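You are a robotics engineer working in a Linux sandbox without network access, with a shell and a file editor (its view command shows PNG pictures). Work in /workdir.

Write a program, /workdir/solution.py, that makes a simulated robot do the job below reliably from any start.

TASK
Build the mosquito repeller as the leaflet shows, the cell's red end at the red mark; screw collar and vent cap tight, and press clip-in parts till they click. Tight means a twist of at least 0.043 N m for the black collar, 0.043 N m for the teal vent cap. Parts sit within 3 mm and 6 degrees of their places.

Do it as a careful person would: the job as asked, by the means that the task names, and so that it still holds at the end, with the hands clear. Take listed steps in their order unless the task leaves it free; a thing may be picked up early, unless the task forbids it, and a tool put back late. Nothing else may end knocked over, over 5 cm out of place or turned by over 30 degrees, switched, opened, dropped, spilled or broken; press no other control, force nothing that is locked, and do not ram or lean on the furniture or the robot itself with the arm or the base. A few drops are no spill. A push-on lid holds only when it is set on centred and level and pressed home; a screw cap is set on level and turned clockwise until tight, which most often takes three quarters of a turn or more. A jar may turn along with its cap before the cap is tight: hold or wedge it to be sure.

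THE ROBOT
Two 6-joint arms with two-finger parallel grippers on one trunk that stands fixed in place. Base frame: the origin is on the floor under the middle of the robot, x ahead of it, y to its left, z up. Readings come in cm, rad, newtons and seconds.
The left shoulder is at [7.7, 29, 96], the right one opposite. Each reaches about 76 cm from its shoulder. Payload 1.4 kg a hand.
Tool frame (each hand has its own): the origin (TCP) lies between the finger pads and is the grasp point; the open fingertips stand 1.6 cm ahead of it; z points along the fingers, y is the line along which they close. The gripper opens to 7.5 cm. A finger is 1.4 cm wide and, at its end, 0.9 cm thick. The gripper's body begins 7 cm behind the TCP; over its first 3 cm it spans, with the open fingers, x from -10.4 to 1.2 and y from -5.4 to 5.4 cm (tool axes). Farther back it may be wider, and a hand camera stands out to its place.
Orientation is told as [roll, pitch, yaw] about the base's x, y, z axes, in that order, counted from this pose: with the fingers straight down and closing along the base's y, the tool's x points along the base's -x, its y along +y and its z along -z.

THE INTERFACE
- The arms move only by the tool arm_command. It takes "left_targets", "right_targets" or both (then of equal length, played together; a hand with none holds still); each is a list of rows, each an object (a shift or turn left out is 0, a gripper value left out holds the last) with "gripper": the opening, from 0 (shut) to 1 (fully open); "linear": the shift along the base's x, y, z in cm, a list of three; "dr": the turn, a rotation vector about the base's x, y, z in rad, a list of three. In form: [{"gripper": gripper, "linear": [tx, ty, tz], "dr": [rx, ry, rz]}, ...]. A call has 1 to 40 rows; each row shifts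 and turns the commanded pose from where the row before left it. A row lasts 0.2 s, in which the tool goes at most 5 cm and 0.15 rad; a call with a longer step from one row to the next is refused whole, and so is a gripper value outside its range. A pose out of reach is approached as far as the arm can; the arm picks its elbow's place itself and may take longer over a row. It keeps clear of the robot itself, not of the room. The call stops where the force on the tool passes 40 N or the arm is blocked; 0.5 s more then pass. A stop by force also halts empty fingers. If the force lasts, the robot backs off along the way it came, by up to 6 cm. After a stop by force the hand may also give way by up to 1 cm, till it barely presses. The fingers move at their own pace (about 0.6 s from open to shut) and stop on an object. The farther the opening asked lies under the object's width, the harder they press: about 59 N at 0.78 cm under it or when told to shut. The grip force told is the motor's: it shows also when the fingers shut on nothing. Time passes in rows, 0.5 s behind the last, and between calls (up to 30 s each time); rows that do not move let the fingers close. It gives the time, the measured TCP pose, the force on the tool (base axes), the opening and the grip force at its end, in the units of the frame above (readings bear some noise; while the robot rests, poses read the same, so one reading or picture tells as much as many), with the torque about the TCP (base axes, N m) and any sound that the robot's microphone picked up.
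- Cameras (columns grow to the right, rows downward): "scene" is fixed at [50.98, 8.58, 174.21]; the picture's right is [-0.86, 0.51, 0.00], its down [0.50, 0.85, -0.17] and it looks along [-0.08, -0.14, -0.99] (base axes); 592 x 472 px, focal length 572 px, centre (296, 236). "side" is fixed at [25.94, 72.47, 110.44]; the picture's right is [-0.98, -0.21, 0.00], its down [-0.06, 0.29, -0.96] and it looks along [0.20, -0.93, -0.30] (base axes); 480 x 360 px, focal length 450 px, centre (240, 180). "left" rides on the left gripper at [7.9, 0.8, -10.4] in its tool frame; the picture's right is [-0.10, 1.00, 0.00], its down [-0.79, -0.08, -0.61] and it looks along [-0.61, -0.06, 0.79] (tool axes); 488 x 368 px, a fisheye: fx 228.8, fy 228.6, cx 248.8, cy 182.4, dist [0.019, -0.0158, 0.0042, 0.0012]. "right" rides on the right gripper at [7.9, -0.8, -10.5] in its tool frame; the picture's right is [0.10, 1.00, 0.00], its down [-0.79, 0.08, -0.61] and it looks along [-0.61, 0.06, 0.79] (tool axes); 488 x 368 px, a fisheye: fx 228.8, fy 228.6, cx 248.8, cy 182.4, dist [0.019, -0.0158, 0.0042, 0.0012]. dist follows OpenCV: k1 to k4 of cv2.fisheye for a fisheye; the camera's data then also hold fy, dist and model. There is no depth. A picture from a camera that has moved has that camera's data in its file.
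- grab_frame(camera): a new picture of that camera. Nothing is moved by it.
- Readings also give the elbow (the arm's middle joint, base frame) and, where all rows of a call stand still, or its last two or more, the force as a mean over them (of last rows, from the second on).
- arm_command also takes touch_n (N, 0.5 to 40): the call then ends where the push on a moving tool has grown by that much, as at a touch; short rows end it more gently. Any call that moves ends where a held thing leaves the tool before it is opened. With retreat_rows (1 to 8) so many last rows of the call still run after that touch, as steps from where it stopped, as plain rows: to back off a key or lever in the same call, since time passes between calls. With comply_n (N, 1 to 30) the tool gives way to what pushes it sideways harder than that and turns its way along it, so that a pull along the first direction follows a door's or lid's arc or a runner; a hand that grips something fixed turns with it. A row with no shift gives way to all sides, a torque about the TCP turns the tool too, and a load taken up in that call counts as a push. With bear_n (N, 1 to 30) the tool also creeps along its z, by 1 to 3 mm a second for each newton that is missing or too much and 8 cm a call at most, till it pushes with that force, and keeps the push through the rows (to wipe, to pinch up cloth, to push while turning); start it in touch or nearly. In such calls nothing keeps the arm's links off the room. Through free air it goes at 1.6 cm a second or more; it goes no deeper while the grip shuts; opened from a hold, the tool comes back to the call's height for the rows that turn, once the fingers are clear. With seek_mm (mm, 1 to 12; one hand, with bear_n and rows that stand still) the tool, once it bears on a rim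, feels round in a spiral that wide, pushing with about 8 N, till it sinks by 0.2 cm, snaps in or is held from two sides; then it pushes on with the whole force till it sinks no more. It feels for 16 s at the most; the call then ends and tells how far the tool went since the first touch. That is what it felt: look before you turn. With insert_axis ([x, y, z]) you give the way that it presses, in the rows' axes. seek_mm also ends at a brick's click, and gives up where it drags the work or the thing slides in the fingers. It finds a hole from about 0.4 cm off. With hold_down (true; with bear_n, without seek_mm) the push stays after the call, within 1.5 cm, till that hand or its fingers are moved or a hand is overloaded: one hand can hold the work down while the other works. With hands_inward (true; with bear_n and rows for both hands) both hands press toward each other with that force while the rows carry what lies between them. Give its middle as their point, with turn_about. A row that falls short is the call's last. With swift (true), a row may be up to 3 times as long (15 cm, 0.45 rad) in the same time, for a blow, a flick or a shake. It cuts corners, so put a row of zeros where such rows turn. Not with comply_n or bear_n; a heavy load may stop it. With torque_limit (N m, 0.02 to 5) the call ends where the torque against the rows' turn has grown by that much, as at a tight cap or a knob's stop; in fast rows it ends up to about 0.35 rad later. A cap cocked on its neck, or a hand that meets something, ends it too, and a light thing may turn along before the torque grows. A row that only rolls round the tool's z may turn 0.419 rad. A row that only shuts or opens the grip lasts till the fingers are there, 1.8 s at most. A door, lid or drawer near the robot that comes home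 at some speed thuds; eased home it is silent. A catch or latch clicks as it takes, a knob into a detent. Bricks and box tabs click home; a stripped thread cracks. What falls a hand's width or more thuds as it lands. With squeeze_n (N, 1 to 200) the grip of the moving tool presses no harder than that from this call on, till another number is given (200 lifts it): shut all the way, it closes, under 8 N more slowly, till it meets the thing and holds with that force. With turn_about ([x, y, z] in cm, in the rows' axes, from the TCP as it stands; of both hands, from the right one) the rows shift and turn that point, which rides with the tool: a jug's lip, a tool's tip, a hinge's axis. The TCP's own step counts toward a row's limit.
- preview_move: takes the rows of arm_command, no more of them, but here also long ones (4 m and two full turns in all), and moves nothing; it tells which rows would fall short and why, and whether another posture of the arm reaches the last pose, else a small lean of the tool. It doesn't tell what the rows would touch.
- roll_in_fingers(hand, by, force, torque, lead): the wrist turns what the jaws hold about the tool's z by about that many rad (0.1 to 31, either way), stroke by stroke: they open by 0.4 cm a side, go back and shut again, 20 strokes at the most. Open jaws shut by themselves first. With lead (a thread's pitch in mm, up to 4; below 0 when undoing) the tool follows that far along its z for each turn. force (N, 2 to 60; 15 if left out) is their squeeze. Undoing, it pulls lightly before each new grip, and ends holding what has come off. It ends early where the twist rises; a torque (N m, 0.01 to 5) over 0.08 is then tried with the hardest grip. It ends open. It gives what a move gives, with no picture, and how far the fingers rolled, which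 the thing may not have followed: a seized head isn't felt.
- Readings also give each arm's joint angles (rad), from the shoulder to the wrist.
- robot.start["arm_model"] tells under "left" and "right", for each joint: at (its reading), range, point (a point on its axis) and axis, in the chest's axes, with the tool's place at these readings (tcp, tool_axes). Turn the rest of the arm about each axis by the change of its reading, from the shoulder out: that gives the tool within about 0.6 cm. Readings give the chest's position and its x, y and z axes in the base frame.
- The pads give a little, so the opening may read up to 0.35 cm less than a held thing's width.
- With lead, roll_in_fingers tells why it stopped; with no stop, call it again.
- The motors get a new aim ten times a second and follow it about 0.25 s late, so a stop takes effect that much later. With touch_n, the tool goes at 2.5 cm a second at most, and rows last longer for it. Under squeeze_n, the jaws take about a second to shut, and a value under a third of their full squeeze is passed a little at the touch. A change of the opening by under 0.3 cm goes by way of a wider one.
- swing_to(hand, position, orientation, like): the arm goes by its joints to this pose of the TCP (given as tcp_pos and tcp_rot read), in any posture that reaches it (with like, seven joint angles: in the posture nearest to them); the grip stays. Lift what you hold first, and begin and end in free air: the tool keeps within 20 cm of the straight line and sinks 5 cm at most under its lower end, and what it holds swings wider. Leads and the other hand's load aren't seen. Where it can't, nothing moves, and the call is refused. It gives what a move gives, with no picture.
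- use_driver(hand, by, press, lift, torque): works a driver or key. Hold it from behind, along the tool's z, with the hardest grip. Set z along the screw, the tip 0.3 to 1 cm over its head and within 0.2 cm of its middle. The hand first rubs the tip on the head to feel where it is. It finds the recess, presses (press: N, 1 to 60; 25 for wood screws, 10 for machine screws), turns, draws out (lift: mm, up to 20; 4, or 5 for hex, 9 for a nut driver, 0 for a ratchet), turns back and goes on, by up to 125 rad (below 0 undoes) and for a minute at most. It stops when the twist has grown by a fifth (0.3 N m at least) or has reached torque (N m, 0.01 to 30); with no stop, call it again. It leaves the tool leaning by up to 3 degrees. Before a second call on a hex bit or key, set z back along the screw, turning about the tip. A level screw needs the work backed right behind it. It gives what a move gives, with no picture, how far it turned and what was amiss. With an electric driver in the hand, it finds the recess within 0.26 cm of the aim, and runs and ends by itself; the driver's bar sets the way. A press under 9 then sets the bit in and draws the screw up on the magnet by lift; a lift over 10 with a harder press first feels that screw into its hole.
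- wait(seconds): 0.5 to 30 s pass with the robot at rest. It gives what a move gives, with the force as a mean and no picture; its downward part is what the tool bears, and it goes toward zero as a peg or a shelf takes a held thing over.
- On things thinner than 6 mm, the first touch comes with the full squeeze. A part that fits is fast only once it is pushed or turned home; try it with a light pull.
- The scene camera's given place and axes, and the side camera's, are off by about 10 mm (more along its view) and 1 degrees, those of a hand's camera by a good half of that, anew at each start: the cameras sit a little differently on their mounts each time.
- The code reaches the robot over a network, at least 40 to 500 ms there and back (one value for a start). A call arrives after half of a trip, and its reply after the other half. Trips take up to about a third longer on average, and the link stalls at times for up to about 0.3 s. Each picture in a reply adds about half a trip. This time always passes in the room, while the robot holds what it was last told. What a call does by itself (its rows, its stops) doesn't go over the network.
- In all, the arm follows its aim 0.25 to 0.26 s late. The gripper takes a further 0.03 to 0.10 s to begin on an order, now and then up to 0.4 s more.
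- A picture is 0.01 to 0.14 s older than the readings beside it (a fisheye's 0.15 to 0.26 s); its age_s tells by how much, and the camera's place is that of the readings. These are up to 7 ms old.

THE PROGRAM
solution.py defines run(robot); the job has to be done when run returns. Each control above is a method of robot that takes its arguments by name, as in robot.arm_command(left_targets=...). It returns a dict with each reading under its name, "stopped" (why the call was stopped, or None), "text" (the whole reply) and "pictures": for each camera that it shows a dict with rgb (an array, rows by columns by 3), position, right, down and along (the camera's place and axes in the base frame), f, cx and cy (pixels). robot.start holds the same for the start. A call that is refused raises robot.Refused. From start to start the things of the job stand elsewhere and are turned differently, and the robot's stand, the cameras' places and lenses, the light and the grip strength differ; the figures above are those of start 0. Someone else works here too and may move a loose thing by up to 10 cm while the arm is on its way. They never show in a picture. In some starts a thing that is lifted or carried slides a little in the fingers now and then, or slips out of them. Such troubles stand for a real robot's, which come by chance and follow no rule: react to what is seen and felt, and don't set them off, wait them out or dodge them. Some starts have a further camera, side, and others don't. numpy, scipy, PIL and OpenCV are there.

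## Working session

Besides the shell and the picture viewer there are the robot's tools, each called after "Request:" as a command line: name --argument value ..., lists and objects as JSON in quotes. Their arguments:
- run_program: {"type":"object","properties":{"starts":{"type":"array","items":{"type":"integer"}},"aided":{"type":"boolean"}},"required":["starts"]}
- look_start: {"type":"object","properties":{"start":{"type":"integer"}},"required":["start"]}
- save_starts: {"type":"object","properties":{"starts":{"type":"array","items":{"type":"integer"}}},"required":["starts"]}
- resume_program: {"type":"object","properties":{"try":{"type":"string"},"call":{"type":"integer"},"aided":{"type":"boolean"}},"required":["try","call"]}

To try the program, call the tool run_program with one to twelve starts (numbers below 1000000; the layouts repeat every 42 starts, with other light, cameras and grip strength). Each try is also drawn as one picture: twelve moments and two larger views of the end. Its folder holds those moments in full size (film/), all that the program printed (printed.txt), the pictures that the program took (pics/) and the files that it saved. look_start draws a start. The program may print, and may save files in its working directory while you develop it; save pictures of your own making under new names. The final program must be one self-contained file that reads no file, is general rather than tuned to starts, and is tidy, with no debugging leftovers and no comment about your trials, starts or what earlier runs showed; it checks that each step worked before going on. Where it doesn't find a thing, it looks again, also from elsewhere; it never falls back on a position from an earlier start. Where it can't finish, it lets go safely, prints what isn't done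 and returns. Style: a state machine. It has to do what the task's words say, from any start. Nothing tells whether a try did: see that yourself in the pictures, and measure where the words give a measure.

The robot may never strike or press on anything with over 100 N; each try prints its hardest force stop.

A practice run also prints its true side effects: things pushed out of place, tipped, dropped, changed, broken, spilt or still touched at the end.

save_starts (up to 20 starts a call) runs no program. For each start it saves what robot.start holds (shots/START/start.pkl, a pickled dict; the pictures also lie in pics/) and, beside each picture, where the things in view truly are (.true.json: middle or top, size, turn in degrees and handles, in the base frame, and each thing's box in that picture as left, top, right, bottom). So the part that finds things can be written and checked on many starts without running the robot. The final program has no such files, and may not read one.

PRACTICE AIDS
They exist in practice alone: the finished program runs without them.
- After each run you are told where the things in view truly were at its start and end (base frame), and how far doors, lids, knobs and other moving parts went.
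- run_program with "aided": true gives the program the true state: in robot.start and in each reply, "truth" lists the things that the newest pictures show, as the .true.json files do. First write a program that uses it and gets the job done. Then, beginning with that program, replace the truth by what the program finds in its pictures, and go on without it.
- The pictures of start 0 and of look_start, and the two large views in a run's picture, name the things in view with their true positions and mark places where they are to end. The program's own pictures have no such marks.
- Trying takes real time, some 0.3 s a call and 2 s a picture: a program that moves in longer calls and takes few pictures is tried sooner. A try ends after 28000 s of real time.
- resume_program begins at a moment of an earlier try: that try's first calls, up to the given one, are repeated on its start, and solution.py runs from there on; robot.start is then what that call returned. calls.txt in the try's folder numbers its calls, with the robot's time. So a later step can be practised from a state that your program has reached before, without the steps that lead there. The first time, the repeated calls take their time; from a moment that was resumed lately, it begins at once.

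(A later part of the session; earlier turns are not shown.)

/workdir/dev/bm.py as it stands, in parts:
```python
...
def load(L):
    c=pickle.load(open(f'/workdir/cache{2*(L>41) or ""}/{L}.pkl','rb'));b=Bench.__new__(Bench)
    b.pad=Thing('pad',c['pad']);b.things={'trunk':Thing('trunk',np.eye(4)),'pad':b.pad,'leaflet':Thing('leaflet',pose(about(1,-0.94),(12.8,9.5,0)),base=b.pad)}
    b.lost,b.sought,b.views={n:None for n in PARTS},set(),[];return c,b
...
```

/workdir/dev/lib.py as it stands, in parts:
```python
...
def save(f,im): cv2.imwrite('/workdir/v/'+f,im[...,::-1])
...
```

View /workdir/v/a.png

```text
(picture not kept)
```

```bash
cd /workdir; cat src/i_plan.py
```

```text
# ---------------------------------------------------------------- planning grips

FINGERTIP = 1.6
SHELL_CORNERS = np.arctan2([2.8, 2.8, -2.8, -2.8], [2.5, -2.5, 2.5, -2.5])     # yaws at which the fingertips stand on them
DRAWN_IN = 0.08         # how far the shutting fingers draw a part in
SLACK = np.pi / 18      # a part that is let go at this tilt falls onto its base


def between_fingers(tools, points):
    """For each tool pose: which points lie in front of the fingers' faces."""
    x, _, z = np.moveaxis((points - tools[..., None, :3, 3]) @ tools[..., :3, :3], -1, 0)
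    return (z < FINGERTIP - 0.1) & (z > -1.5) & (x < 0.55) & (x > finger_side(z)[0] + 0.15)


def strain(reach):
    """The price for working this close to a joint's limit; the arm's true shape is known only roughly."""
    return 3 * np.maximum(0.3 - reach, 0) + 20 * np.maximum(0.15 - reach, 0)


def tried_before(hand, tools, shunned):
    """The price for tool poses that are like grips (hand and tool pose) which have failed."""
    return 1.5 * sum(np.abs(tools - tool)[..., :3, :3].max((-1, -2)) < 0.45 for other, tool in shunned if other is hand) ** 2


def squared_up(name, T):
    """A round part's pose, turned about its own axis so that its y is level."""
    x, y, _ = (EZ + 0.015 * EX) @ T[:3, :3]
    return T if PARTS[name].turns else T @ pose(about(2, np.arctan2(y, x)))


def aligned(name, T, like):
    """A round part's pose, turned about its own axis to be like another."""
    return T if PARTS[name].turns else pose(turn_onto(like[:3, 2], T[:3, 2]) @ like[:3, :3], T[:3, 3])


def gripped(name, T):
    """Where the shutting fingers put a part that had pose T in the tool frame."""
    R, by_ends = T[:3, :3], abs(T[1, 2]) > 0.8
    centre = SHAPES[name].middle if by_ends else PARTS[name].band[1] * EZ
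    if by_ends or len(PARTS[name].widths) > 1:
        across = R[:, np.abs(R[1]).argmax()]
        R = turn_onto(across, np.sign(across[1]) * EY) @ R
    else:
        R = turn_onto(R[:, 2], unit(R[:, 2] * [1, 0, 1])) @ R
    return pose(R, apply(T, centre) * [1, 0, 1] - R @ centre - DRAWN_IN * EZ)


def like_turns(name):
    """The turns about its own axis that leave a part as it was."""
    return pose(about(2, YAWS[::len(YAWS) // PARTS[name].turns] if PARTS[name].turns else YAWS))


def seat_poses(name, carrier):
    return carrier.T @ PARTS[name].seat @ like_turns(name)


def lift_over(name, T, relief):
    """How far above a pose a part must be held to come in over everything under it."""
    X = apply(T, SHAPES[name].skin[:, :3])
    return relief.height(X, relief.exact).max() - X[:, 2].min() + 1.5


@dataclass
class Leg:
    """One grip by one hand, which takes a part to one of some equivalent poses."""
    hand: Hand
    grip: np.ndarray
    width: float
    goals: np.ndarray
    final: bool
    cost: float


class Planner:
    """Finds the cheapest way from where a part lies to its seat, setting it down three times at the most.

    Costs are kept for each hand, direction of closing and kind of grip (tilt, depth and offset).
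    A bold planner also tries grips off the middle and close to other things.
    """

    def __init__(self, name, bench, bold=False):
        self.name, self.part, self.shape, self.bench, self.bold = name, PARTS[name], SHAPES[name], bench, bold
        self.relief, part = bench.relief(name), self.part
        tilts, depths, offsets = (g.ravel() for g in np.meshgrid(
            np.arange(-18, 18) * np.pi / 18 if not bold else np.arange(-36, 36) * np.pi / 36,
            [-0.15, 0.05, 0.25, 0.45, 0.8, 1.5], [0, -0.3, 0.3] if bold else [0]))
        R = about(1, tilts) @ DOWN
        kinds = pose(R, part.band[1] * EZ + R[..., 2] * (depths - FINGERTIP)[:, None] + R[..., 0] * offsets[:, None])
        flank = np.outer(np.linspace(part.band[0], part.band[2], 40), EZ)
        contact = between_fingers(kinds, flank).mean(1) * (part.band[2] - part.band[0])
        contact = np.minimum(contact, 5 * np.maximum(depths, 0) + 2 * np.cos(tilts) ** 2)
        firm = contact > 0.28
        self.weakness = 0.5 / np.minimum(contact[firm], 1.6) + np.abs(offsets[firm])
        closings = YAWS if len(part.widths) == 1 else np.arange(4) * QUARTER
        self.widths = np.resize(part.widths, len(closings))
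        self.grips = pose(about(2, closings))[:, None] @ kinds[firm]
        traits = np.c_[tilts, depths, offsets][firm]
        apart = [np.abs(wrap(traits[:, None] + [turn, 0, 0] - traits)).sum(2) for turn in (-SLACK, SLACK)]
        self.beside = [np.where(d.min(1) < 0.01, d.argmin(1), np.arange(len(d))) for d in apart]

    def room(self, T, width, gap, tight=False):
        return np.concatenate([self.relief.close_room(batch, width, min(Arm.OPEN, width + gap), tight)
                               for batch in np.array_split(T, 1 + len(T) // 2000)])

    def costs(self, poses, lift, kinds=True, narrow=False, upright=2, leeway=0.0):
        """For part poses: the cost of each grip with each hand; infinite where it can't be done with reach to spare."""
        tool_z, tool_y = (np.einsum("pi,aki->pak", poses[:, 2, :3], self.grips[..., :3, k]) for k in (2, 1))
        high = (poses @ [0, 0, self.part.band[1], 1])[:, 2, None, None] > TABLE + 4
        likely = (np.abs(tool_y) < (0.75 if narrow else 0.3)) & (-tool_z > np.where(high, 0.1, 0.45)) & kinds
        cost = np.full((len(self.bench.hands), *likely.shape), np.inf, np.float32)
        for width in set(self.widths) - {np.inf}:
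            at = np.nonzero(likely & (self.widths == width)[:, None])
            T = poses[at[0]] @ self.grips[at[1:]]
            beyond = [lift * EZ + leeway * unit((T[:, :3, 3] - hand.chain.base) * [1, 1, 0]) for hand in self.bench.hands]
            reach = np.array([np.minimum(hand.cal.solve(T)[1], hand.cal.solve(shifted(T, shift))[1])
                              for hand, shift in zip(self.bench.hands, beyond)])
            price, open_ = np.full(len(T), np.inf), reach.max(0) > 0.05
            for gap, tight, extra in ((1.6, False, 0), (0.7, False, 0.5), (0.5, True, 1.5))[:1 + narrow + (narrow and self.bold)]:
                room = self.room(T[open_], width, gap, tight)
                price[open_] = np.where(room > 0.03, extra + 3 * np.maximum(0.3 - room, 0), np.inf)
                open_ &= np.isinf(price)
            price += upright * np.arccos(np.minimum(-tool_z[at], 1)) ** 2 + 4 * tool_y[at] ** 2
            for k in range(len(cost)):
                cost[(k, *at)] = np.where(reach[k] > 0.05, price + strain(reach[k]), np.inf)
        return cost

    def stops(self, rests, *wishes):
        """Poses in which the part can be set down on a flat, free spot, some near given points, and a price for each."""
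        pad = self.bench.pad.T[:3, 3]
        spots = (pad * [1, 1, 0] + table_grid((-10, -21), (8, 24), 1.0)).reshape(-1, 3)
        levels = self.relief.height(spots, self.relief.exact)
        around = self.relief.height(spots[:, None] + max(4, 1.4 * self.shape.radius) * about(2, YAWS)[..., 0], self.relief.coarse)
        crowd = (around - levels[:, None]).clip(0, 4).mean(1) + 99 * (levels > TABLE + PAD_TOP + 0.1)
        wishes = [(np.clip(pad[0], 33, 38), 0.3 * pad[1]), pad[:2] - [3, 5], *(point[:2] for point in wishes)]
        found = []
        for rest in rests:
            outline = self.shape.edges[::1 + len(self.shape.edges) // 60, :3]
            low = (outline @ rest[2]) < (outline @ rest[2]).min() + 0.4
            for yaw in YAWS if abs(rest[2, 2]) < 0.99 else YAWS[:8] if self.part.turns else [0]:
                poses = laid(self.shape, np.tile(about(2, yaw) @ rest, (len(spots), 1, 1)), spots, levels)
                X = outline @ poses[0, :3, :3].T + poses[:, None, :3, 3]
                free = self.relief.height(X, self.relief.coarse).max(1) < levels + 0.1
                free &= (over(self.bench.pad, X[:, low], 1.0) | (levels < TABLE + 0.1)[:, None]).all(1)
                free[free] = norm(X[free][:, low, None, :2] - pad[:2] - HOLLOWS, axis=3).min((1, 2), initial=9) > 1.3
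                for wish in wishes:
                    price = norm(spots[:, :2] - wish, axis=1) + 4 * crowd + 99 * ~free
                    k = price.argmin()
                    if price[k] < 99:
                        found.append((squared_up(self.name, poses[k]), 0.2 * crowd[k] + 0.5 * (rest is not rests[0])))
                        free &= norm(spots - spots[k], axis=1) > 3
        return np.array([T for T, _ in found]).reshape(-1, 4, 4), np.array([price for _, price in found])

    def any_turn(self, cost):
        """Costs where the part may be given any of its like turns."""
        if self.part.turns:
            return np.minimum(cost, np.roll(cost, len(self.widths) // 2, -2))
        return np.broadcast_to(cost.min(-2, keepdims=True), cost.shape)

    def homes(self, seats):
        """The cost of each grip at the seat. A screwed part needs room for strokes."""
        lift, leeway = lift_over(self.name, seats[0], self.relief), 0 if self.bold else 1.5
        home = self.costs(shifted(seats[:1], self.part.spare * EZ), lift, narrow=True, upright=12, leeway=leeway)[:, 0]
        if self.part.fixing == SCREW:
            home = np.max([np.roll(home, k, 1) for k in range(4)], 0)
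        return 2 * self.any_turn(home)

    def first_leg(self, shunned=()):
        """The next grip on the way to the seat, or None."""
        start = squared_up(self.name, self.bench.things[self.name].T)
        seats = seat_poses(self.name, self.bench.things[self.part.carrier])
        pick, home = self.costs(start[None], 3.0, narrow=True)[:, 0] + self.weakness, self.homes(seats)
        for costs, hand in zip(pick, self.bench.hands):
            costs += tried_before(hand, start @ self.grips, shunned)
        options = [(pick + home, seats, True)]
        stops, here, there = (), start[:3, 3], seats[0, :3, 3]
        if (pick + home).min() > 4.5 and np.isfinite(pick).any():
            stops, prices = self.stops(self.part.stops, here, there, (here + there) / 2)
        if len(stops):
            useful = np.isfinite(pick).any((0, 1)) | np.isfinite(home).any((0, 1)) | (self.weakness < 1)
            take = self.any_turn(self.costs(stops, 3.0, useful | useful[self.beside].any(0)))
            put = np.minimum(take, np.minimum(*(take[..., k] for k in self.beside)) + 0.7)
            onward = (take + (home + self.weakness)[:, None]).min((0, 2, 3)) + prices + 3
            for _ in range(2):
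                later = (put + onward[:, None, None]).min(1) + self.weakness
                onward = np.minimum(onward, (take + later[:, None]).min((0, 2, 3)) + prices + 4)
            k = ((pick[:, None] + put).min((0, 2, 3)) + onward).argmin()
            options.append((pick + put[:, k] + onward[k], stops[k] @ like_turns(self.name), False))
        cost, goals, final = min(options, key=lambda option: option[0].min())
        if not np.isfinite(cost).any():
            return None
        h, a, k = np.unravel_index(cost.argmin(), cost.shape)
        return Leg(self.bench.hands[h], self.grips[a, k], self.widths[a], goals, final, cost.min())


def freeing_leg(name, bench, shunned=()):
    """Any pinch that gets a part out of a tight place, or None. It has no goal of its own."""
    T, shape, relief = squared_up(name, bench.things[name].T), SHAPES[name], bench.relief(name)
    X = apply(T, np.vstack([shape.skin[::1 + len(shape.skin) // 400, :3], shape.edges[shape.edges[:, 15] < SIDE, :3]]))
    tilts, depths, offsets = (g.ravel() for g in np.meshgrid(
        np.arange(-6, 11) * np.pi / 36, np.arange(-0.35, 0.36, 0.07) * np.ptp(X[:, 2]), np.arange(-0.6, 0.61, 0.2) * shape.radius))
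    legs = []
    for axis, side, lean in product(T[:3, :3].T, (-1, 1), (0, -0.2, 0.2, -0.5, 0.5, -0.8, 0.8)):
        if abs(np.arcsin(np.clip(side * axis[2], -1, 1)) - lean) > (0.8 if abs(lean) < 0.3 else 0.45) or abs(axis[2]) > 0.97:
            continue
        frame = about(2, np.arctan2(-side * axis[0], side * axis[1])) @ about(0, lean)
        R, y = frame @ about(1, tilts) @ DOWN, X @ frame[:, 1]
        tools = pose(R, X.mean(0) + np.c_[offsets, 0 * offsets, -depths] @ frame.T - FINGERTIP * R[..., 2])
        masks = np.array([between_fingers(shifted(tools, 0.2 * way), X) for way in (0 * EZ, frame[:, 2], -R[..., 0])])
        lows, highs = (sign * np.where(masks, sign * y, -999).max(2) for sign in (-1, 1))
        low, high = lows[0], highs[0]
        contacts = [masks[0] & (np.abs(y - end[:, None]) < 0.08) for end in (low, high)]
        near, far = (mask @ X / np.maximum(mask.sum(1), 1)[:, None] for mask in contacts)
        skew, widths = angle_between(unit(far - near), frame[:, 1]), high - low
        firm = (skew < 0.5) & ((highs - lows).min(0) > np.maximum(widths - 0.15, 0.5)) & (widths < Arm.OPEN - 0.6)
        if not firm.any():
            continue
        tools = shifted(tools, np.outer((low + high) / 2 - tools[:, :3, 3] @ frame[:, 1], frame[:, 1]))[firm]
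        least, most = widths[firm].min(), widths[firm].max()
        touching = np.minimum(*(mask.sum(1) for mask in contacts))
        cost = (2 * tilts ** 2 + 2 * skew + np.abs(offsets) / shape.radius + 2 / (1 + touching))[firm]
        cost += 3 * abs(lean) + 99 * (relief.close_room(tools, least, most + 0.5, tight=True) < 0.03)
        cost += 1.5 * (relief.close_room(tools, least, most + 1.0) < 0.1)
        for hand in bench.hands:
            reach = np.minimum(hand.cal.solve(tools)[1], hand.cal.solve(shifted(tools, 3 * EZ))[1])
            total = cost + strain(reach) + 99 * (reach < 0.05) + tried_before(hand, tools, shunned)
            k = total.argmin()
            legs.append(Leg(hand, inverse(T) @ tools[k], widths[firm][k], None, False, total[k]))
    return min((leg for leg in legs if leg.cost < 99), key=lambda leg: leg.cost, default=None)


def better_place(bench):
    """A grip on the foot's socket and a shift that slide the foot to where the left hand works at ease, or None."""
    foot, hand, relief = bench.things["foot"], bench.hands[0], bench.relief("foot")

    def awkwardness(shifts):
        """By how much the foot is too far from the shoulder, or too near."""
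        marks = apply(foot.T, [(SOCKET_X, 0, 0), (0, 0, 0), (LAMP_X, -2, 0), (LAMP_X, 2, 0)])
        distances = norm((marks + shifts[:, None] - hand.chain.base)[..., :2], axis=2)
        return np.maximum(distances[:, :2].max(1) - 38, 0) + np.maximum(27 - distances.min(1), 0)

    shifts = (table_grid((-14, -4), (10, 16), 1.0) * [1, 1, 0]).reshape(-1, 3)
    rim = apply(foot.T, foot.shape.edges[::3, :3])
    ends, pad = rim + shifts[:, None], bench.pad.T[:3, 3]
    swept = rim + (shifts[:, None] * np.linspace(0.1, 1, 16)[:, None])[:, :, None]
    cost = awkwardness(shifts) + 0.2 * norm(shifts, axis=1)
    cost += 3 * (relief.height(swept[:, 4:], relief.coarse) > TABLE + 0.1).any((1, 2))
    cost += 99 * ((relief.height(swept, relief.fine) > TABLE + 0.1).any((1, 2))
                  | (np.abs(ends[..., 0] - pad[0]).max(1) > 15) | (ends[..., 1].mean(1) > pad[1] + 40))
    shift = shifts[cost.argmin()]
    if cost.min() > 99 or awkwardness(np.zeros((1, 3)))[0] < max(5, awkwardness(shift[None])[0] + 2):
        return None
    closings, tilts = (g.ravel() for g in np.meshgrid(np.arange(4), np.arange(-3, 5) * np.pi / 18))
    R = about(2, closings * QUARTER) @ about(1, tilts) @ DOWN
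    tips = [SOCKET_X, 0, FOOT_TOP + 0.15] + np.outer(0.6 * np.abs(np.sin(tilts)), EZ)
    tools, widths = foot.T @ pose(R, tips - FINGERTIP * R[..., 2]), np.where(closings % 2, 4.88, 4.26)
    reach = np.min([hand.cal.solve(shifted(tools, d))[1] for d in (0 * EZ, 3 * EZ, shift)], 0)
    room = np.min([relief.close_room(shifted(tools, share * shift), 4.2, 6.6) for share in (0, 0.5, 1)], 0)
    cost = 2 * tilts ** 2 + strain(reach) + 99 * ((reach < 0.05) | (room < 0))
    k = cost.argmin()
    return Leg(hand, inverse(foot.T) @ tools[k], widths[k], shifted(foot.T, shift), False, cost[k]) if cost[k] < 99 else None


def pressing_leg(name, bench, by_sides):
    """The hand and its pose for pressing on a fitted part's top with the fingertips, or for gripping the shell; or None."""
    thing, relief = bench.things[name], bench.relief(*[name] * by_sides)
    if by_sides:
        yaws, top, width = [-QUARTER, QUARTER], SHELL_TOP - 1.8, PARTS[name].widths[1]
    elif name == "shell":
        yaws, top, width = SHELL_CORNERS, SHELL_TOP, PARTS[name].straddle
    else:
        yaws, top, width = YAWS, thing.shape.corners[:, 2].max(), PARTS[name].straddle
    yaws, tilts = (g.ravel() for g in np.meshgrid(yaws, np.arange(-2, 4) * np.pi / 18))
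    R = about(2, yaws) @ about(1, tilts) @ DOWN
    grips = pose(R, top * EZ - FINGERTIP * R[..., 2])
    tools = shifted(thing.T @ grips, 0.3 * EZ)
    cost = 8 * tilts ** 2 + 99 * (relief.close_room(tools, width, width, tight=True) < -0.1)
    cost += 2 * (relief.wide_room(shifted(tools, EZ), width) < 0.3)
    legs = []
    for hand in bench.hands:
        reach = np.minimum(hand.cal.solve(tools)[1], hand.cal.solve(shifted(tools, 3 * EZ))[1])
        total = cost + strain(reach) + 99 * (reach < 0.05)
        legs.append(Leg(hand, grips[total.argmin()], width, None, False, total.min()))
    return min((leg for leg in legs if leg.cost < 99), key=lambda leg: leg.cost, default=None)


def crowding(name, bench, places):
    """The other loose parts that are close to some places of a part, the most hindering first."""
    radius, loose = SHAPES[name].radius, [thing for thing in bench.scene if thing.name in set(STEPS) - {name} and not thing.base]
    gaps = {thing: min(norm((thing.middle - place)[:2]) for place in places) - radius - thing.shape.radius for thing in loose}
    return [thing.name for thing in sorted(loose, key=lambda thing: gaps[thing] - 0.5 * thing.middle[2]) if gaps[thing] < 2]


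def likeliest_hole(misses, play):
    """Where a hole most likely is, given the offsets at which a part has caught on its rim and its play each way."""
    grid = table_grid((-0.4, -0.4), (0.4, 0.4), 0.02)[..., :2]
    odds = (1 + (norm(grid, axis=-1) / 0.12) ** 2) ** -2.5
    for miss in misses:
        odds *= 1 - 0.92 * np.exp(-0.5 * norm((grid - miss[:2]) / play, axis=-1) ** 4)
    return np.r_[grid.reshape(-1, 2)[cv2.GaussianBlur(odds, (0, 0), 2).argmax()], 0]
```

```bash
cd /workdir; ls runs/050_start1001/pics | grep png | sort -n | tail -60 | tr '\n' ' '; echo; tail -150 runs/050_start1001/calls.txt | awk '{printf "%s:%s:%s ",$1,$2,substr($4,1,4)}'
```

```text
1005_right.png 1013_right.png 1016_right.png 1023_right.png 1033_right.png 1036_right.png 1045_right.png 1058_right.png 1061_right.png 1068_right.png 1075_right.png 1084_right.png 1087_right.png 1094_right.png 1104_right.png 1110_right.png 1117_left.png 1120_left.png 1124_left.png 1127_left.png 1130_left.png 1133_left.png 1138_right.png 1141_right.png 1144_right.png 1147_right.png 1151_right.png 1154_right.png 1158_left.png 1161_left.png 1164_left.png 1167_left.png 1170_left.png 1173_left.png 1176_left.png 1179_left.png 1184_left.png 1187_left.png 1192_left.png 1195_left.png 1201_left.png 1204_left.png 1209_left.png 1212_left.png 1217_left.png 1220_left.png 1223_left.png 1226_left.png 1231_left.png 1234_left.png 1239_left.png 1242_left.png 1248_left.png 1251_left.png 1256_left.png 1259_left.png 1264_left.png 1267_left.png 1270_left.png 1273_left.png 
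1063:1956.7:grab 1064:1961.2:arm_ 1065:1962.3:wait 1066:1962.4:grab 1067:1971.5:arm_ 1068:1972.6:wait 1069:1972.6:grab 1070:1980.9:arm_ 1071:1981.9:wait 1072:1982.0:grab 1073:1986.3:arm_ 1074:1993.9:arm_ 1075:2002.0:arm_ 1076:2003.0:wait 1077:2003.1:grab 1078:2010.6:arm_ 1079:2011.7:wait 1080:2011.7:grab 1081:2017.0:arm_ 1082:2018.0:wait 1083:2018.1:grab 1084:2021.8:arm_ 1085:2022.9:wait 1086:2023.0:grab 1087:2028.2:arm_ 1088:2029.3:wait 1089:2029.3:grab 1090:2032.4:arm_ 1091:2033.5:wait 1092:2033.5:grab 1093:2037.1:arm_ 1094:2042.7:arm_ 1095:2043.8:wait 1096:2043.8:grab 1097:2048.1:arm_ 1098:2049.1:wait 1099:2049.2:grab 1100:2053.3:arm_ 1101:2054.3:wait 1102:2054.4:grab 1103:2057.1:arm_ 1104:2058.2:wait 1105:2058.2:grab 1106:2066.4:arm_ 1107:2067.5:wait 1108:2067.5:grab 1109:2071.6:arm_ 1110:2072.7:wait 1111:2072.7:grab 1112:2077.9:arm_ 1113:2078.9:wait 1114:2079.0:grab 1115:2085.2:arm_ 1116:2086.3:wait 1117:2086.3:grab 1118:2092.8:arm_ 1119:2094.3:arm_ 1120:2097.9:arm_ 1121:2099.0:wait 1122:2099.1:grab 1123:2103.9:arm_ 1124:2105.0:wait 1125:2105.0:grab 1126:2111.4:arm_ 1127:2112.9:arm_ 1128:2119.8:arm_ 1129:2120.9:wait 1130:2120.9:grab 1131:2126.0:arm_ 1132:2127.0:wait 1133:2127.1:grab 1134:2134.1:arm_ 1135:2135.6:arm_ 1136:2138.8:arm_ 1137:2139.9:wait 1138:2139.9:grab 1139:2145.0:arm_ 1140:2146.1:wait 1141:2146.1:grab 1142:2152.9:arm_ 1143:2154.4:arm_ 1144:2158.0:arm_ 1145:2159.1:wait 1146:2159.1:grab 1147:2164.1:arm_ 1148:2165.1:wait 1149:2165.2:grab 1150:2171.8:arm_ 1151:2173.3:arm_ 1152:2176.6:arm_ 1153:2177.6:wait 1154:2177.7:grab 1155:2181.8:arm_ 1156:2182.8:wait 1157:2182.9:grab 1158:2186.9:arm_ 1159:2188.0:wait 1160:2188.0:grab 1161:2194.2:arm_ 1162:2195.3:wait 1163:2195.3:grab 1164:2202.4:arm_ 1165:2203.8:arm_ 1166:2207.5:arm_ 1167:2208.6:wait 1168:2208.6:grab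 1169:2213.3:arm_ 1170:2214.3:wait 1171:2214.4:grab 1172:2221.2:arm_ 1173:2222.6:arm_ 1174:2229.5:arm_ 1175:2230.6:wait 1176:2230.6:grab 1177:2235.7:arm_ 1178:2236.7:wait 1179:2236.8:grab 1180:2243.8:arm_ 1181:2245.3:arm_ 1182:2248.6:arm_ 1183:2249.7:wait 1184:2249.7:grab 1185:2254.8:arm_ 1186:2255.8:wait 1187:2256.0:grab 1188:2263.5:arm_ 1189:2264.9:arm_ 1190:2268.6:arm_ 1191:2269.6:wait 1192:2269.7:grab 1193:2274.7:arm_ 1194:2275.8:wait 1195:2275.8:grab 1196:2282.4:arm_ 1197:2283.8:arm_ 1198:2287.1:arm_ 1199:2288.1:wait 1200:2288.2:grab 1201:2292.4:arm_ 1202:2293.4:wait 1203:2293.5:grab 1204:2298.0:arm_ 1205:2299.1:wait 1206:2299.2:grab 1207:2305.4:arm_ 1208:2306.4:wait 1209:2306.5:grab 1210:2312.9:arm_ 1211:2314.4:arm_ 1212:2319.9:arm_ 
```

```bash
cd /workdir; cat src/e_room.py; cat src/g_parts.py
```

```text
# ---------------------------------------------------------------- room for the hands

def finger_side(z):
    """A finger's least x and its thickness, at z in the tool frame."""
    return (np.interp(z, [-5.2, -4.6, -3.7, -2.5, 0.1, 1.6], [-10, -8, -6, -4.5, -1.8, -0.6]),
            np.interp(z, [-7, -4.9, -1.2, 1.6], [2.6, 2.2, 0.9, 0.9]))


def hand_points(least, most):
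    """Points that the fingers' ends sweep between two openings, and points on the rest of the hand."""
    def level(z, xs, ys):
        back, thick = finger_side(z)
        return product(np.linspace(back, 0.6, xs), np.outer([-1, 1], np.linspace(least / 2, most / 2 + thick, ys)).flat, [z])

    ends = [point for z, xs in ((1.6, 3), (0.8, 3), (-0.4, 3), (-1.6, 4), (-2.7, 5)) for point in level(z, xs, 3)]
    ends += [point for z in (1.35, 1.1, 0.5, 0.2, -0.1, -0.7, -1, -1.3, -2, -2.35) for point in level(z, 1, 3)]
    rest = [*(point for z in (-3.7, -4.5, -5.2) for point in level(z, 4, 2)),
            *product(np.linspace(-10.4, 1.2, 6), np.linspace(-5.4, 5.4, 6), [-7]),
            *product([-10.4, 1.2], np.linspace(-5.4, 5.4, 5), [-10]),
            *[(x, y, z) for x, z in ((3, -10.6), (5.5, -10.6), (8, -10.2), (10.3, -10.6)) for y in (-2, 0, 2)],
            *product([-9, 0], [-4, 0, 4], [-13, -16, -19, -22, -25])]
    return np.array(ends), np.array(rest)


LINE_OF_SIGHT = np.outer([0.55, 0.75], [7.9, 0, -10.4])
OPEN_FINGERS = np.array([(x, side * (Arm.OPEN / 2 + finger_side(z)[1]), z) for z in (1.6, -1.2, -3, -5)
                         for x in (finger_side(z)[0], 0.6) for side in (-1, 1)])


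class Relief:
    """Height maps of the table and what stands on it, grown by a fine and a coarse margin."""

    CELL, ORIGIN, SIZE = 0.125, np.array([5.0, -70.0]), (640, 1120)

    def __init__(self, things, blanket=0.0):
        top = np.full(self.SIZE, TABLE + blanket, np.float32)
        x, y = (self.ORIGIN[k] + self.CELL * np.arange(self.SIZE[k]) for k in range(2))
        for thing in things:
            if thing.name == "trunk":
                self.trunk = apply(thing.T, thing.shape.corners).max(0) + [0.3, 0, 0.7]
            if thing.name == "pad":
                ahead, aside = x - thing.middle[0], y - thing.middle[1]
                leaflet = np.outer(np.clip((ahead - 12) * 1.45, 0, 28), np.abs(aside - 9.5) < 22.5)
                top = np.maximum(top, (TABLE + leaflet).astype(np.float32))
            for hull in thing.shape.hulls if thing.name != "leaflet" else ():
                X = apply(thing.T, hull)
                outline = cv2.convexHull(((X[:, :2] - self.ORIGIN) / self.CELL * 16).astype(np.int32)[:, ::-1])
                inside = cv2.fillConvexPoly(np.zeros(self.SIZE, np.uint8), outline, 1, shift=4) > 0
                top[inside] = np.maximum(top[inside], X[:, 2].max())
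        self.exact = top
        self.fine, self.coarse = (cv2.dilate(top, cv2.getStructuringElement(cv2.MORPH_ELLIPSE, (n, n))) for n in (5, 19))

    def height(self, X, top):
        i = np.clip(np.rint((X[..., :2] - self.ORIGIN) / self.CELL).astype(int), 0, np.array(self.SIZE) - 1)
        return top[i[..., 0], i[..., 1]]

    def above(self, T, points, top):
        X = points @ np.swapaxes(T[..., :3, :3], -1, -2) + T[..., None, :3, 3]
        return (X[..., 2] - self.height(X, top)).min(-1)

    def off_trunk(self, T):
        """The robot keeps its fingers clear of its trunk as if they were wide open."""
        X = OPEN_FINGERS @ np.swapaxes(T[..., :3, :3], -1, -2) + T[..., None, :3, 3]
        return (X - self.trunk)[..., ::2].max(-1).min(-1)

    def close_room(self, T, least, most, tight=False):
        """Room under the fingers at work; the hand's body must keep a wider berth."""
        fingers, body = hand_points(least, most)
        return np.min([self.above(T, fingers, self.exact if tight else self.fine), self.above(T, body, self.coarse) - 0.3,
                       self.above(T, LINE_OF_SIGHT, self.exact if tight else self.coarse) - 0.3, self.off_trunk(T)], 0)

    def widest_opening(self, T, width):
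        """How far the fingers can open around a thing of this width."""
        openings = np.minimum(width + np.array([2.4, 1.6, 1.1, 0.7, 0.5]), Arm.OPEN)
        return next((opening for opening in openings if self.close_room(T, width, opening + 0.3) > 0), openings[-1])

    def wide_room(self, T, opening, load=()):
        """Room under the hand and its load when under way."""
        points = np.vstack([*hand_points(opening, opening), LINE_OF_SIGHT, np.reshape(load, (-1, 3))])
        return np.minimum(self.above(T, points, self.coarse), self.off_trunk(T) + 0.8)


# ---------------------------------------------------------------- the parts

UPRIGHT, PROPPED, LYING, INVERTED = about(1, [0, 1.16, QUARTER, np.pi])
ROUND_RESTS = (UPRIGHT, LYING, INVERTED)
PLUG_RESTS = (*ROUND_RESTS, PROPPED)
BOX_RESTS = (*ROUND_RESTS, about(0, QUARTER))
BOX_STOPS = (UPRIGHT, LYING, about(0, QUARTER))
LOOSE, CLIP, SCREW = range(3)


@dataclass
class Part:
    title: str
    rests: tuple                # the attitudes in which it can lie on a flat surface, the usual one first
    stops: tuple = ROUND_RESTS[:2]      # those in which it may be set down on its way
    turns: int = 0              # in how many turns about its z it fits; 0 for any
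    hollow: tuple = None        # the middle of its hollow in the pad, and how deep it sits there
    widths: tuple = ()          # between the fingers, closing along its y and its x; one if it is round
    band: tuple = ()            # where along its z it can be gripped: from, best, to
    carrier: str = None         # the part that it is fitted to
    seat: np.ndarray = None     # its pose in the carrier's frame when it is home
    ledges: tuple = ()          # the heights above home at which it can catch on a rim, the highest first
    play: tuple = (0.05, 0.05)  # how far off it can be, along the carrier's x and y, and still go in
    throat: float = 0.3         # how far below such a rim it must get to be surely in
    spare: float = 0.0          # how far above home the fingers may have to let go
    fixing: int = LOOSE
    thread: float = 0.0         # how far it turns from the start of its thread until it is tight
    straddle: float = 0.0       # how far the fingertips open to press on its top


PARTS = {
    "foot": Part("heater foot", (UPRIGHT,), turns=1),
    "shell": Part("heater shell", BOX_RESTS, BOX_STOPS, turns=2, widths=(5.0, 5.6), band=(1.0, 4.8, 6.7),
                  carrier="foot", seat=pose(t=(SOCKET_X, 0, FOOT_TOP)), ledges=(2.1, 0.78), fixing=CLIP, straddle=5.8),
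    "cap": Part("vent cap", ROUND_RESTS, widths=(4.88,), band=(0.1, 1.5, 2.3),
                carrier="shell", seat=pose(t=(0, 0, SHELL_TOP)), ledges=(0.57,), fixing=SCREW, thread=3 * np.pi),
    "cover": Part("cell cover", (*BOX_RESTS, about(1, 0.45)), (UPRIGHT, about(0, 1.4), about(1, 0.85)), turns=2,
                  hollow=(-5.5, -11, 0.55), widths=(np.inf, 2.7), band=(0.55, 1.25, 1.9),
                  carrier="foot", seat=pose(t=(BAY_X, 0, FOOT_TOP - 0.55)), ledges=(0.55,), fixing=CLIP),
    "refill": Part("refill", BOX_RESTS, BOX_STOPS, turns=2, widths=(3.0, 3.6), band=(0.5, 2.8, 3.9),
                   carrier="foot", seat=pose(t=(SOCKET_X, 0, 2.0)), ledges=(1.2,)),
    "cell": Part("heater cell", (LYING, UPRIGHT, INVERTED), (LYING,), hollow=(6, -11, 0.2), widths=(1.8,), band=(0, 3.2, 6.4),
                 carrier="foot", seat=pose(about(0, -QUARTER), (BAY_X, -3.2, 2.4)), ledges=(0.9,), play=(0.3, 0.055), spare=0.4),
    "ring": Part("heating ring", (UPRIGHT, about(0, 0.3), LYING, INVERTED), turns=2, hollow=(0, 1.8, 0.42),
                 widths=(2.84,), band=(0.45, 1.6, 2.2),
                 carrier="shell", seat=pose(t=(0, 0, 6.41)), ledges=(1.66, 0.42), fixing=CLIP, straddle=1.1),
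    "collar": Part("collar", ROUND_RESTS, widths=(2.58,), band=(0.1, 1.2, 2.15),
                   carrier="refill", seat=pose(t=(0, 0, 4.28)), ledges=(1.92, 1.12), fixing=SCREW, thread=4 * np.pi),
    "button": Part("button cap", PLUG_RESTS, hollow=(-7.5, 1.8, 0.6), widths=(1.72,), band=(0.62, 1.1, 1.6),
                   carrier="foot", seat=pose(t=(LAMP_X, -2, FOOT_TOP - 0.62)), ledges=(0.62,), fixing=CLIP),
    "lens": Part("lamp lens", PLUG_RESTS, hollow=(-7.5, -4.5, 0.6), widths=(1.22,), band=(0.62, 1.1, 1.6),
                 carrier="foot", seat=pose(t=(LAMP_X, 2, FOOT_TOP - 0.62)), ledges=(0.62,), fixing=CLIP),
    "holder": Part("wick holder", PLUG_RESTS, hollow=(-7.5, 9.8, 0.6), widths=(1.66,), band=(0.6, 1.0, 1.4),
                   carrier="refill", seat=pose(t=(0, 0, 4.8)), ledges=(0.6,), fixing=CLIP),
    "wick": Part("wick", (UPRIGHT, LYING), (LYING,), hollow=(7.2, -4.5, 1.2), widths=(0.7,), band=(0, 7.4, 8.5),
                 carrier="refill", seat=pose(t=(0, 0, 0.4)), ledges=(6.1,), play=(0.1, 0.1), throat=0.6),
}
STEPS = ("cell", "cover", "lens", "button", "refill", "holder", "collar", "wick", "shell", "ring", "cap")
HOLLOWS = np.array([np.add(PARTS[name].hollow[:2], offset) for name, offsets in (
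    ("cover", np.outer([-3.9, 3.9], EY[:2])), ("cell", np.outer([-2.7, -1, 1, 2.7], EX[:2])), ("ring", np.outer([-1, 1], EY[:2])),
    ("button", [0]), ("lens", [0]), ("holder", [0]), ("wick", [0])) for offset in offsets])
```

```bash
cd /workdir; python3 -c "
from PIL import Image, ImageDraw
ns='996_right 1005_right 1013_right 1016_right 1023_right 1033_right 1036_right 1045_right 1058_right 1061_right 1068_right 1075_right 1084_right 1087_right 1094_right 1104_right 1110_right 1117_left 1120_left 1124_left'.split()
W=Image.new('RGB',(390*5,294*4))
for i,n in enumerate(ns):
    im=Image.open('runs/050_start1001/pics/%s.png'%n).convert('RGB').crop((100,40,400,266)).resize((390,294))
    ImageDraw.Draw(im).text((3,3),n,fill=(255,255,0)); W.paste(im,(390*(i%5),294*(i//5)))
W.save('v/a.png')
"
```

```text
(no output)
```

View /workdir/v/a.png

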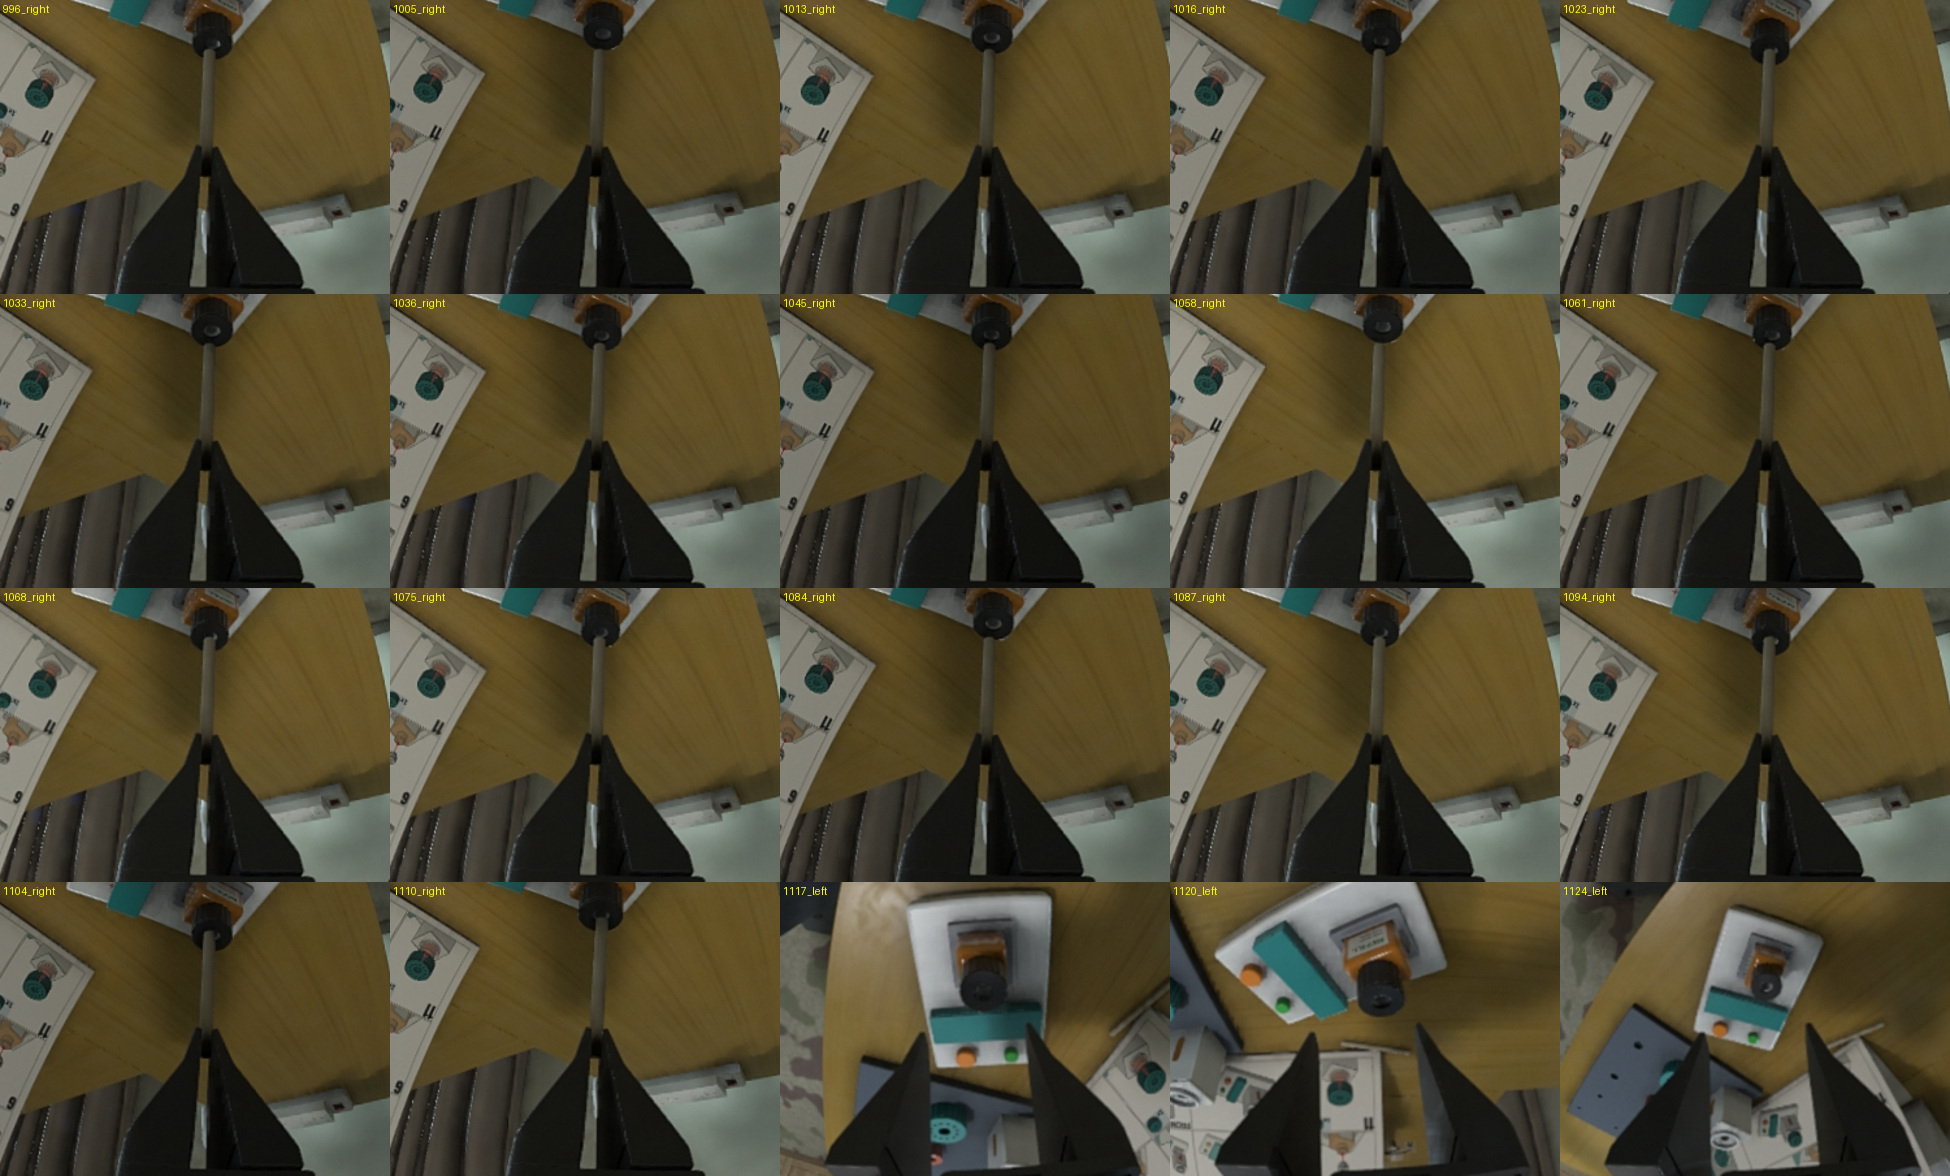

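```bash
cd /workdir; python3 -c "
import json,glob,numpy as np
ns='886 890 894 897 908 911 920 928 931 941 958 961 970 975 978 987 993 996 1005 1013 1016 1023 1033 1036 1045 1058 1061 1068 1075 1084 1087 1094 1104 1110'.split()
for n in ns:
    j=json.load(open('runs/050_start1001/pics/%s_right.json'%n)); print(n,j['position'],np.round(j['along'],3), np.round(j['right'],3))
"; sed -n 1020,1066p runs/050_start1001/calls.txt | awk '{printf "%s:%s:%s ",$1,$2,substr($4,1,4)}'
```

```text
886 [44.04, -17.4, 95.97] [ 0.645 -0.265 -0.716] [ 0.378  0.926 -0.002]
890 [41.06, -29.83, 92.8] [ 0.614  0.604 -0.509] [-0.714  0.699 -0.032]
894 [50.16, -34.37, 90.82] [ 0.073  0.913 -0.4  ] [-0.997  0.065 -0.033]
897 [50.05, -34.41, 89.12] [ 0.071  0.913 -0.401] [-0.998  0.066 -0.027]
908 [31.79, 3.28, 99.0] [ 0.605  0.706 -0.368] [-0.768  0.64  -0.034]
911 [31.6, 3.18, 98.08] [ 0.617  0.697 -0.364] [-0.756  0.653 -0.032]
920 [32.12, 3.04, 98.15] [ 0.622  0.697 -0.358] [-0.751  0.66  -0.02 ]
928 [32.13, 3.75, 98.59] [ 0.612  0.692 -0.382] [-0.756  0.653 -0.027]
931 [31.73, 3.25, 98.6] [ 0.611  0.691 -0.386] [-0.757  0.653 -0.029]
941 [31.79, 3.41, 98.1] [ 0.603  0.689 -0.402] [-0.757  0.653 -0.016]
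958 [32.34, 3.96, 98.95] [ 0.607  0.696 -0.383] [-0.759  0.651 -0.02 ]
961 [31.89, 3.48, 98.47] [ 0.6    0.689 -0.406] [-0.76   0.649 -0.022]
970 [31.98, 3.67, 98.01] [ 0.602  0.685 -0.41 ] [-0.758  0.651 -0.027]
975 [32.49, 4.15, 98.46] [ 0.611  0.684 -0.399] [-0.755  0.655 -0.033]
978 [31.89, 3.63, 98.74] [ 0.6    0.687 -0.41 ] [-0.76   0.649 -0.025]
987 [31.99, 3.42, 98.9] [ 0.602  0.686 -0.409] [-0.76   0.65  -0.028]
993 [32.44, 3.88, 98.59] [ 0.605  0.685 -0.406] [-0.758  0.651 -0.03 ]
996 [31.62, 3.32, 99.46] [ 0.605  0.682 -0.41 ] [-0.757  0.653 -0.032]
1005 [32.09, 3.73, 99.54] [ 0.607  0.682 -0.407] [-0.755  0.655 -0.029]
1013 [32.05, 3.88, 99.03] [ 0.608  0.682 -0.406] [-0.756  0.654 -0.034]
1016 [31.66, 3.47, 99.57] [ 0.606  0.682 -0.41 ] [-0.757  0.652 -0.033]
1023 [31.36, 2.84, 99.26] [ 0.602  0.688 -0.405] [-0.762  0.647 -0.033]
1033 [32.21, 4.02, 98.98] [ 0.606  0.681 -0.41 ] [-0.755  0.654 -0.03 ]
1036 [31.56, 3.41, 99.58] [ 0.607  0.683 -0.406] [-0.757  0.653 -0.032]
1045 [31.91, 3.6, 99.25] [ 0.607  0.681 -0.41 ] [-0.755  0.655 -0.031]
1058 [32.0, 3.83, 99.64] [ 0.609  0.681 -0.406] [-0.755  0.655 -0.034]
1061 [31.6, 3.42, 100.18] [ 0.603  0.677 -0.423] [-0.757  0.652 -0.036]
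1068 [31.18, 2.82, 100.19] [ 0.601  0.679 -0.422] [-0.758  0.651 -0.032]
1075 [31.7, 3.33, 100.39] [ 0.596  0.671 -0.441] [-0.757  0.652 -0.032]
1084 [32.21, 3.93, 99.9] [ 0.601  0.672 -0.432] [-0.756  0.654 -0.033]
1087 [31.54, 3.39, 100.22] [ 0.598  0.675 -0.433] [-0.759  0.65  -0.034]
1094 [31.21, 2.71, 99.8] [ 0.604  0.677 -0.42 ] [-0.756  0.654 -0.033]
1104 [31.9, 3.64, 99.08] [ 0.596  0.668 -0.445] [-0.757  0.653 -0.035]
1110 [32.12, 4.1, 97.53] [ 0.623  0.702 -0.344] [-0.754  0.657 -0.026]
1020:1879.2:arm_ 1021:1881.0:arm_ 1022:1881.9:arm_ 1023:1883.0:wait 1024:1883.0:grab 1025:1885.9:arm_ 1026:1886.9:wait 1027:1887.0:grab 1028:1889.9:arm_ 1029:1892.1:arm_ 1030:1894.3:arm_ 1031:1896.5:arm_ 1032:1898.7:arm_ 1033:1899.8:wait 1034:1899.8:grab 1035:1903.3:arm_ 1036:1905.4:arm_ 1037:1907.6:arm_ 1038:1909.8:arm_ 1039:1912.0:arm_ 1040:1913.7:arm_ 1041:1915.5:arm_ 1042:1916.4:arm_ 1043:1917.5:wait 1044:1917.5:grab 1045:1922.2:arm_ 1046:1924.0:arm_ 1047:1925.0:arm_ 1048:1926.0:wait 1049:1926.1:grab 1050:1928.0:arm_ 1051:1929.0:arm_ 1052:1930.5:arm_ 1053:1937.0:arm_ 1054:1941.8:arm_ 1055:1942.8:wait 1056:1942.9:grab 1057:1948.4:arm_ 1058:1949.4:wait 1059:1949.5:grab 1060:1952.6:arm_ 1061:1955.6:arm_ 1062:1956.6:wait 1063:1956.7:grab 1064:1961.2:arm_ 1065:1962.3:wait 1066:1962.4:grab 
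```

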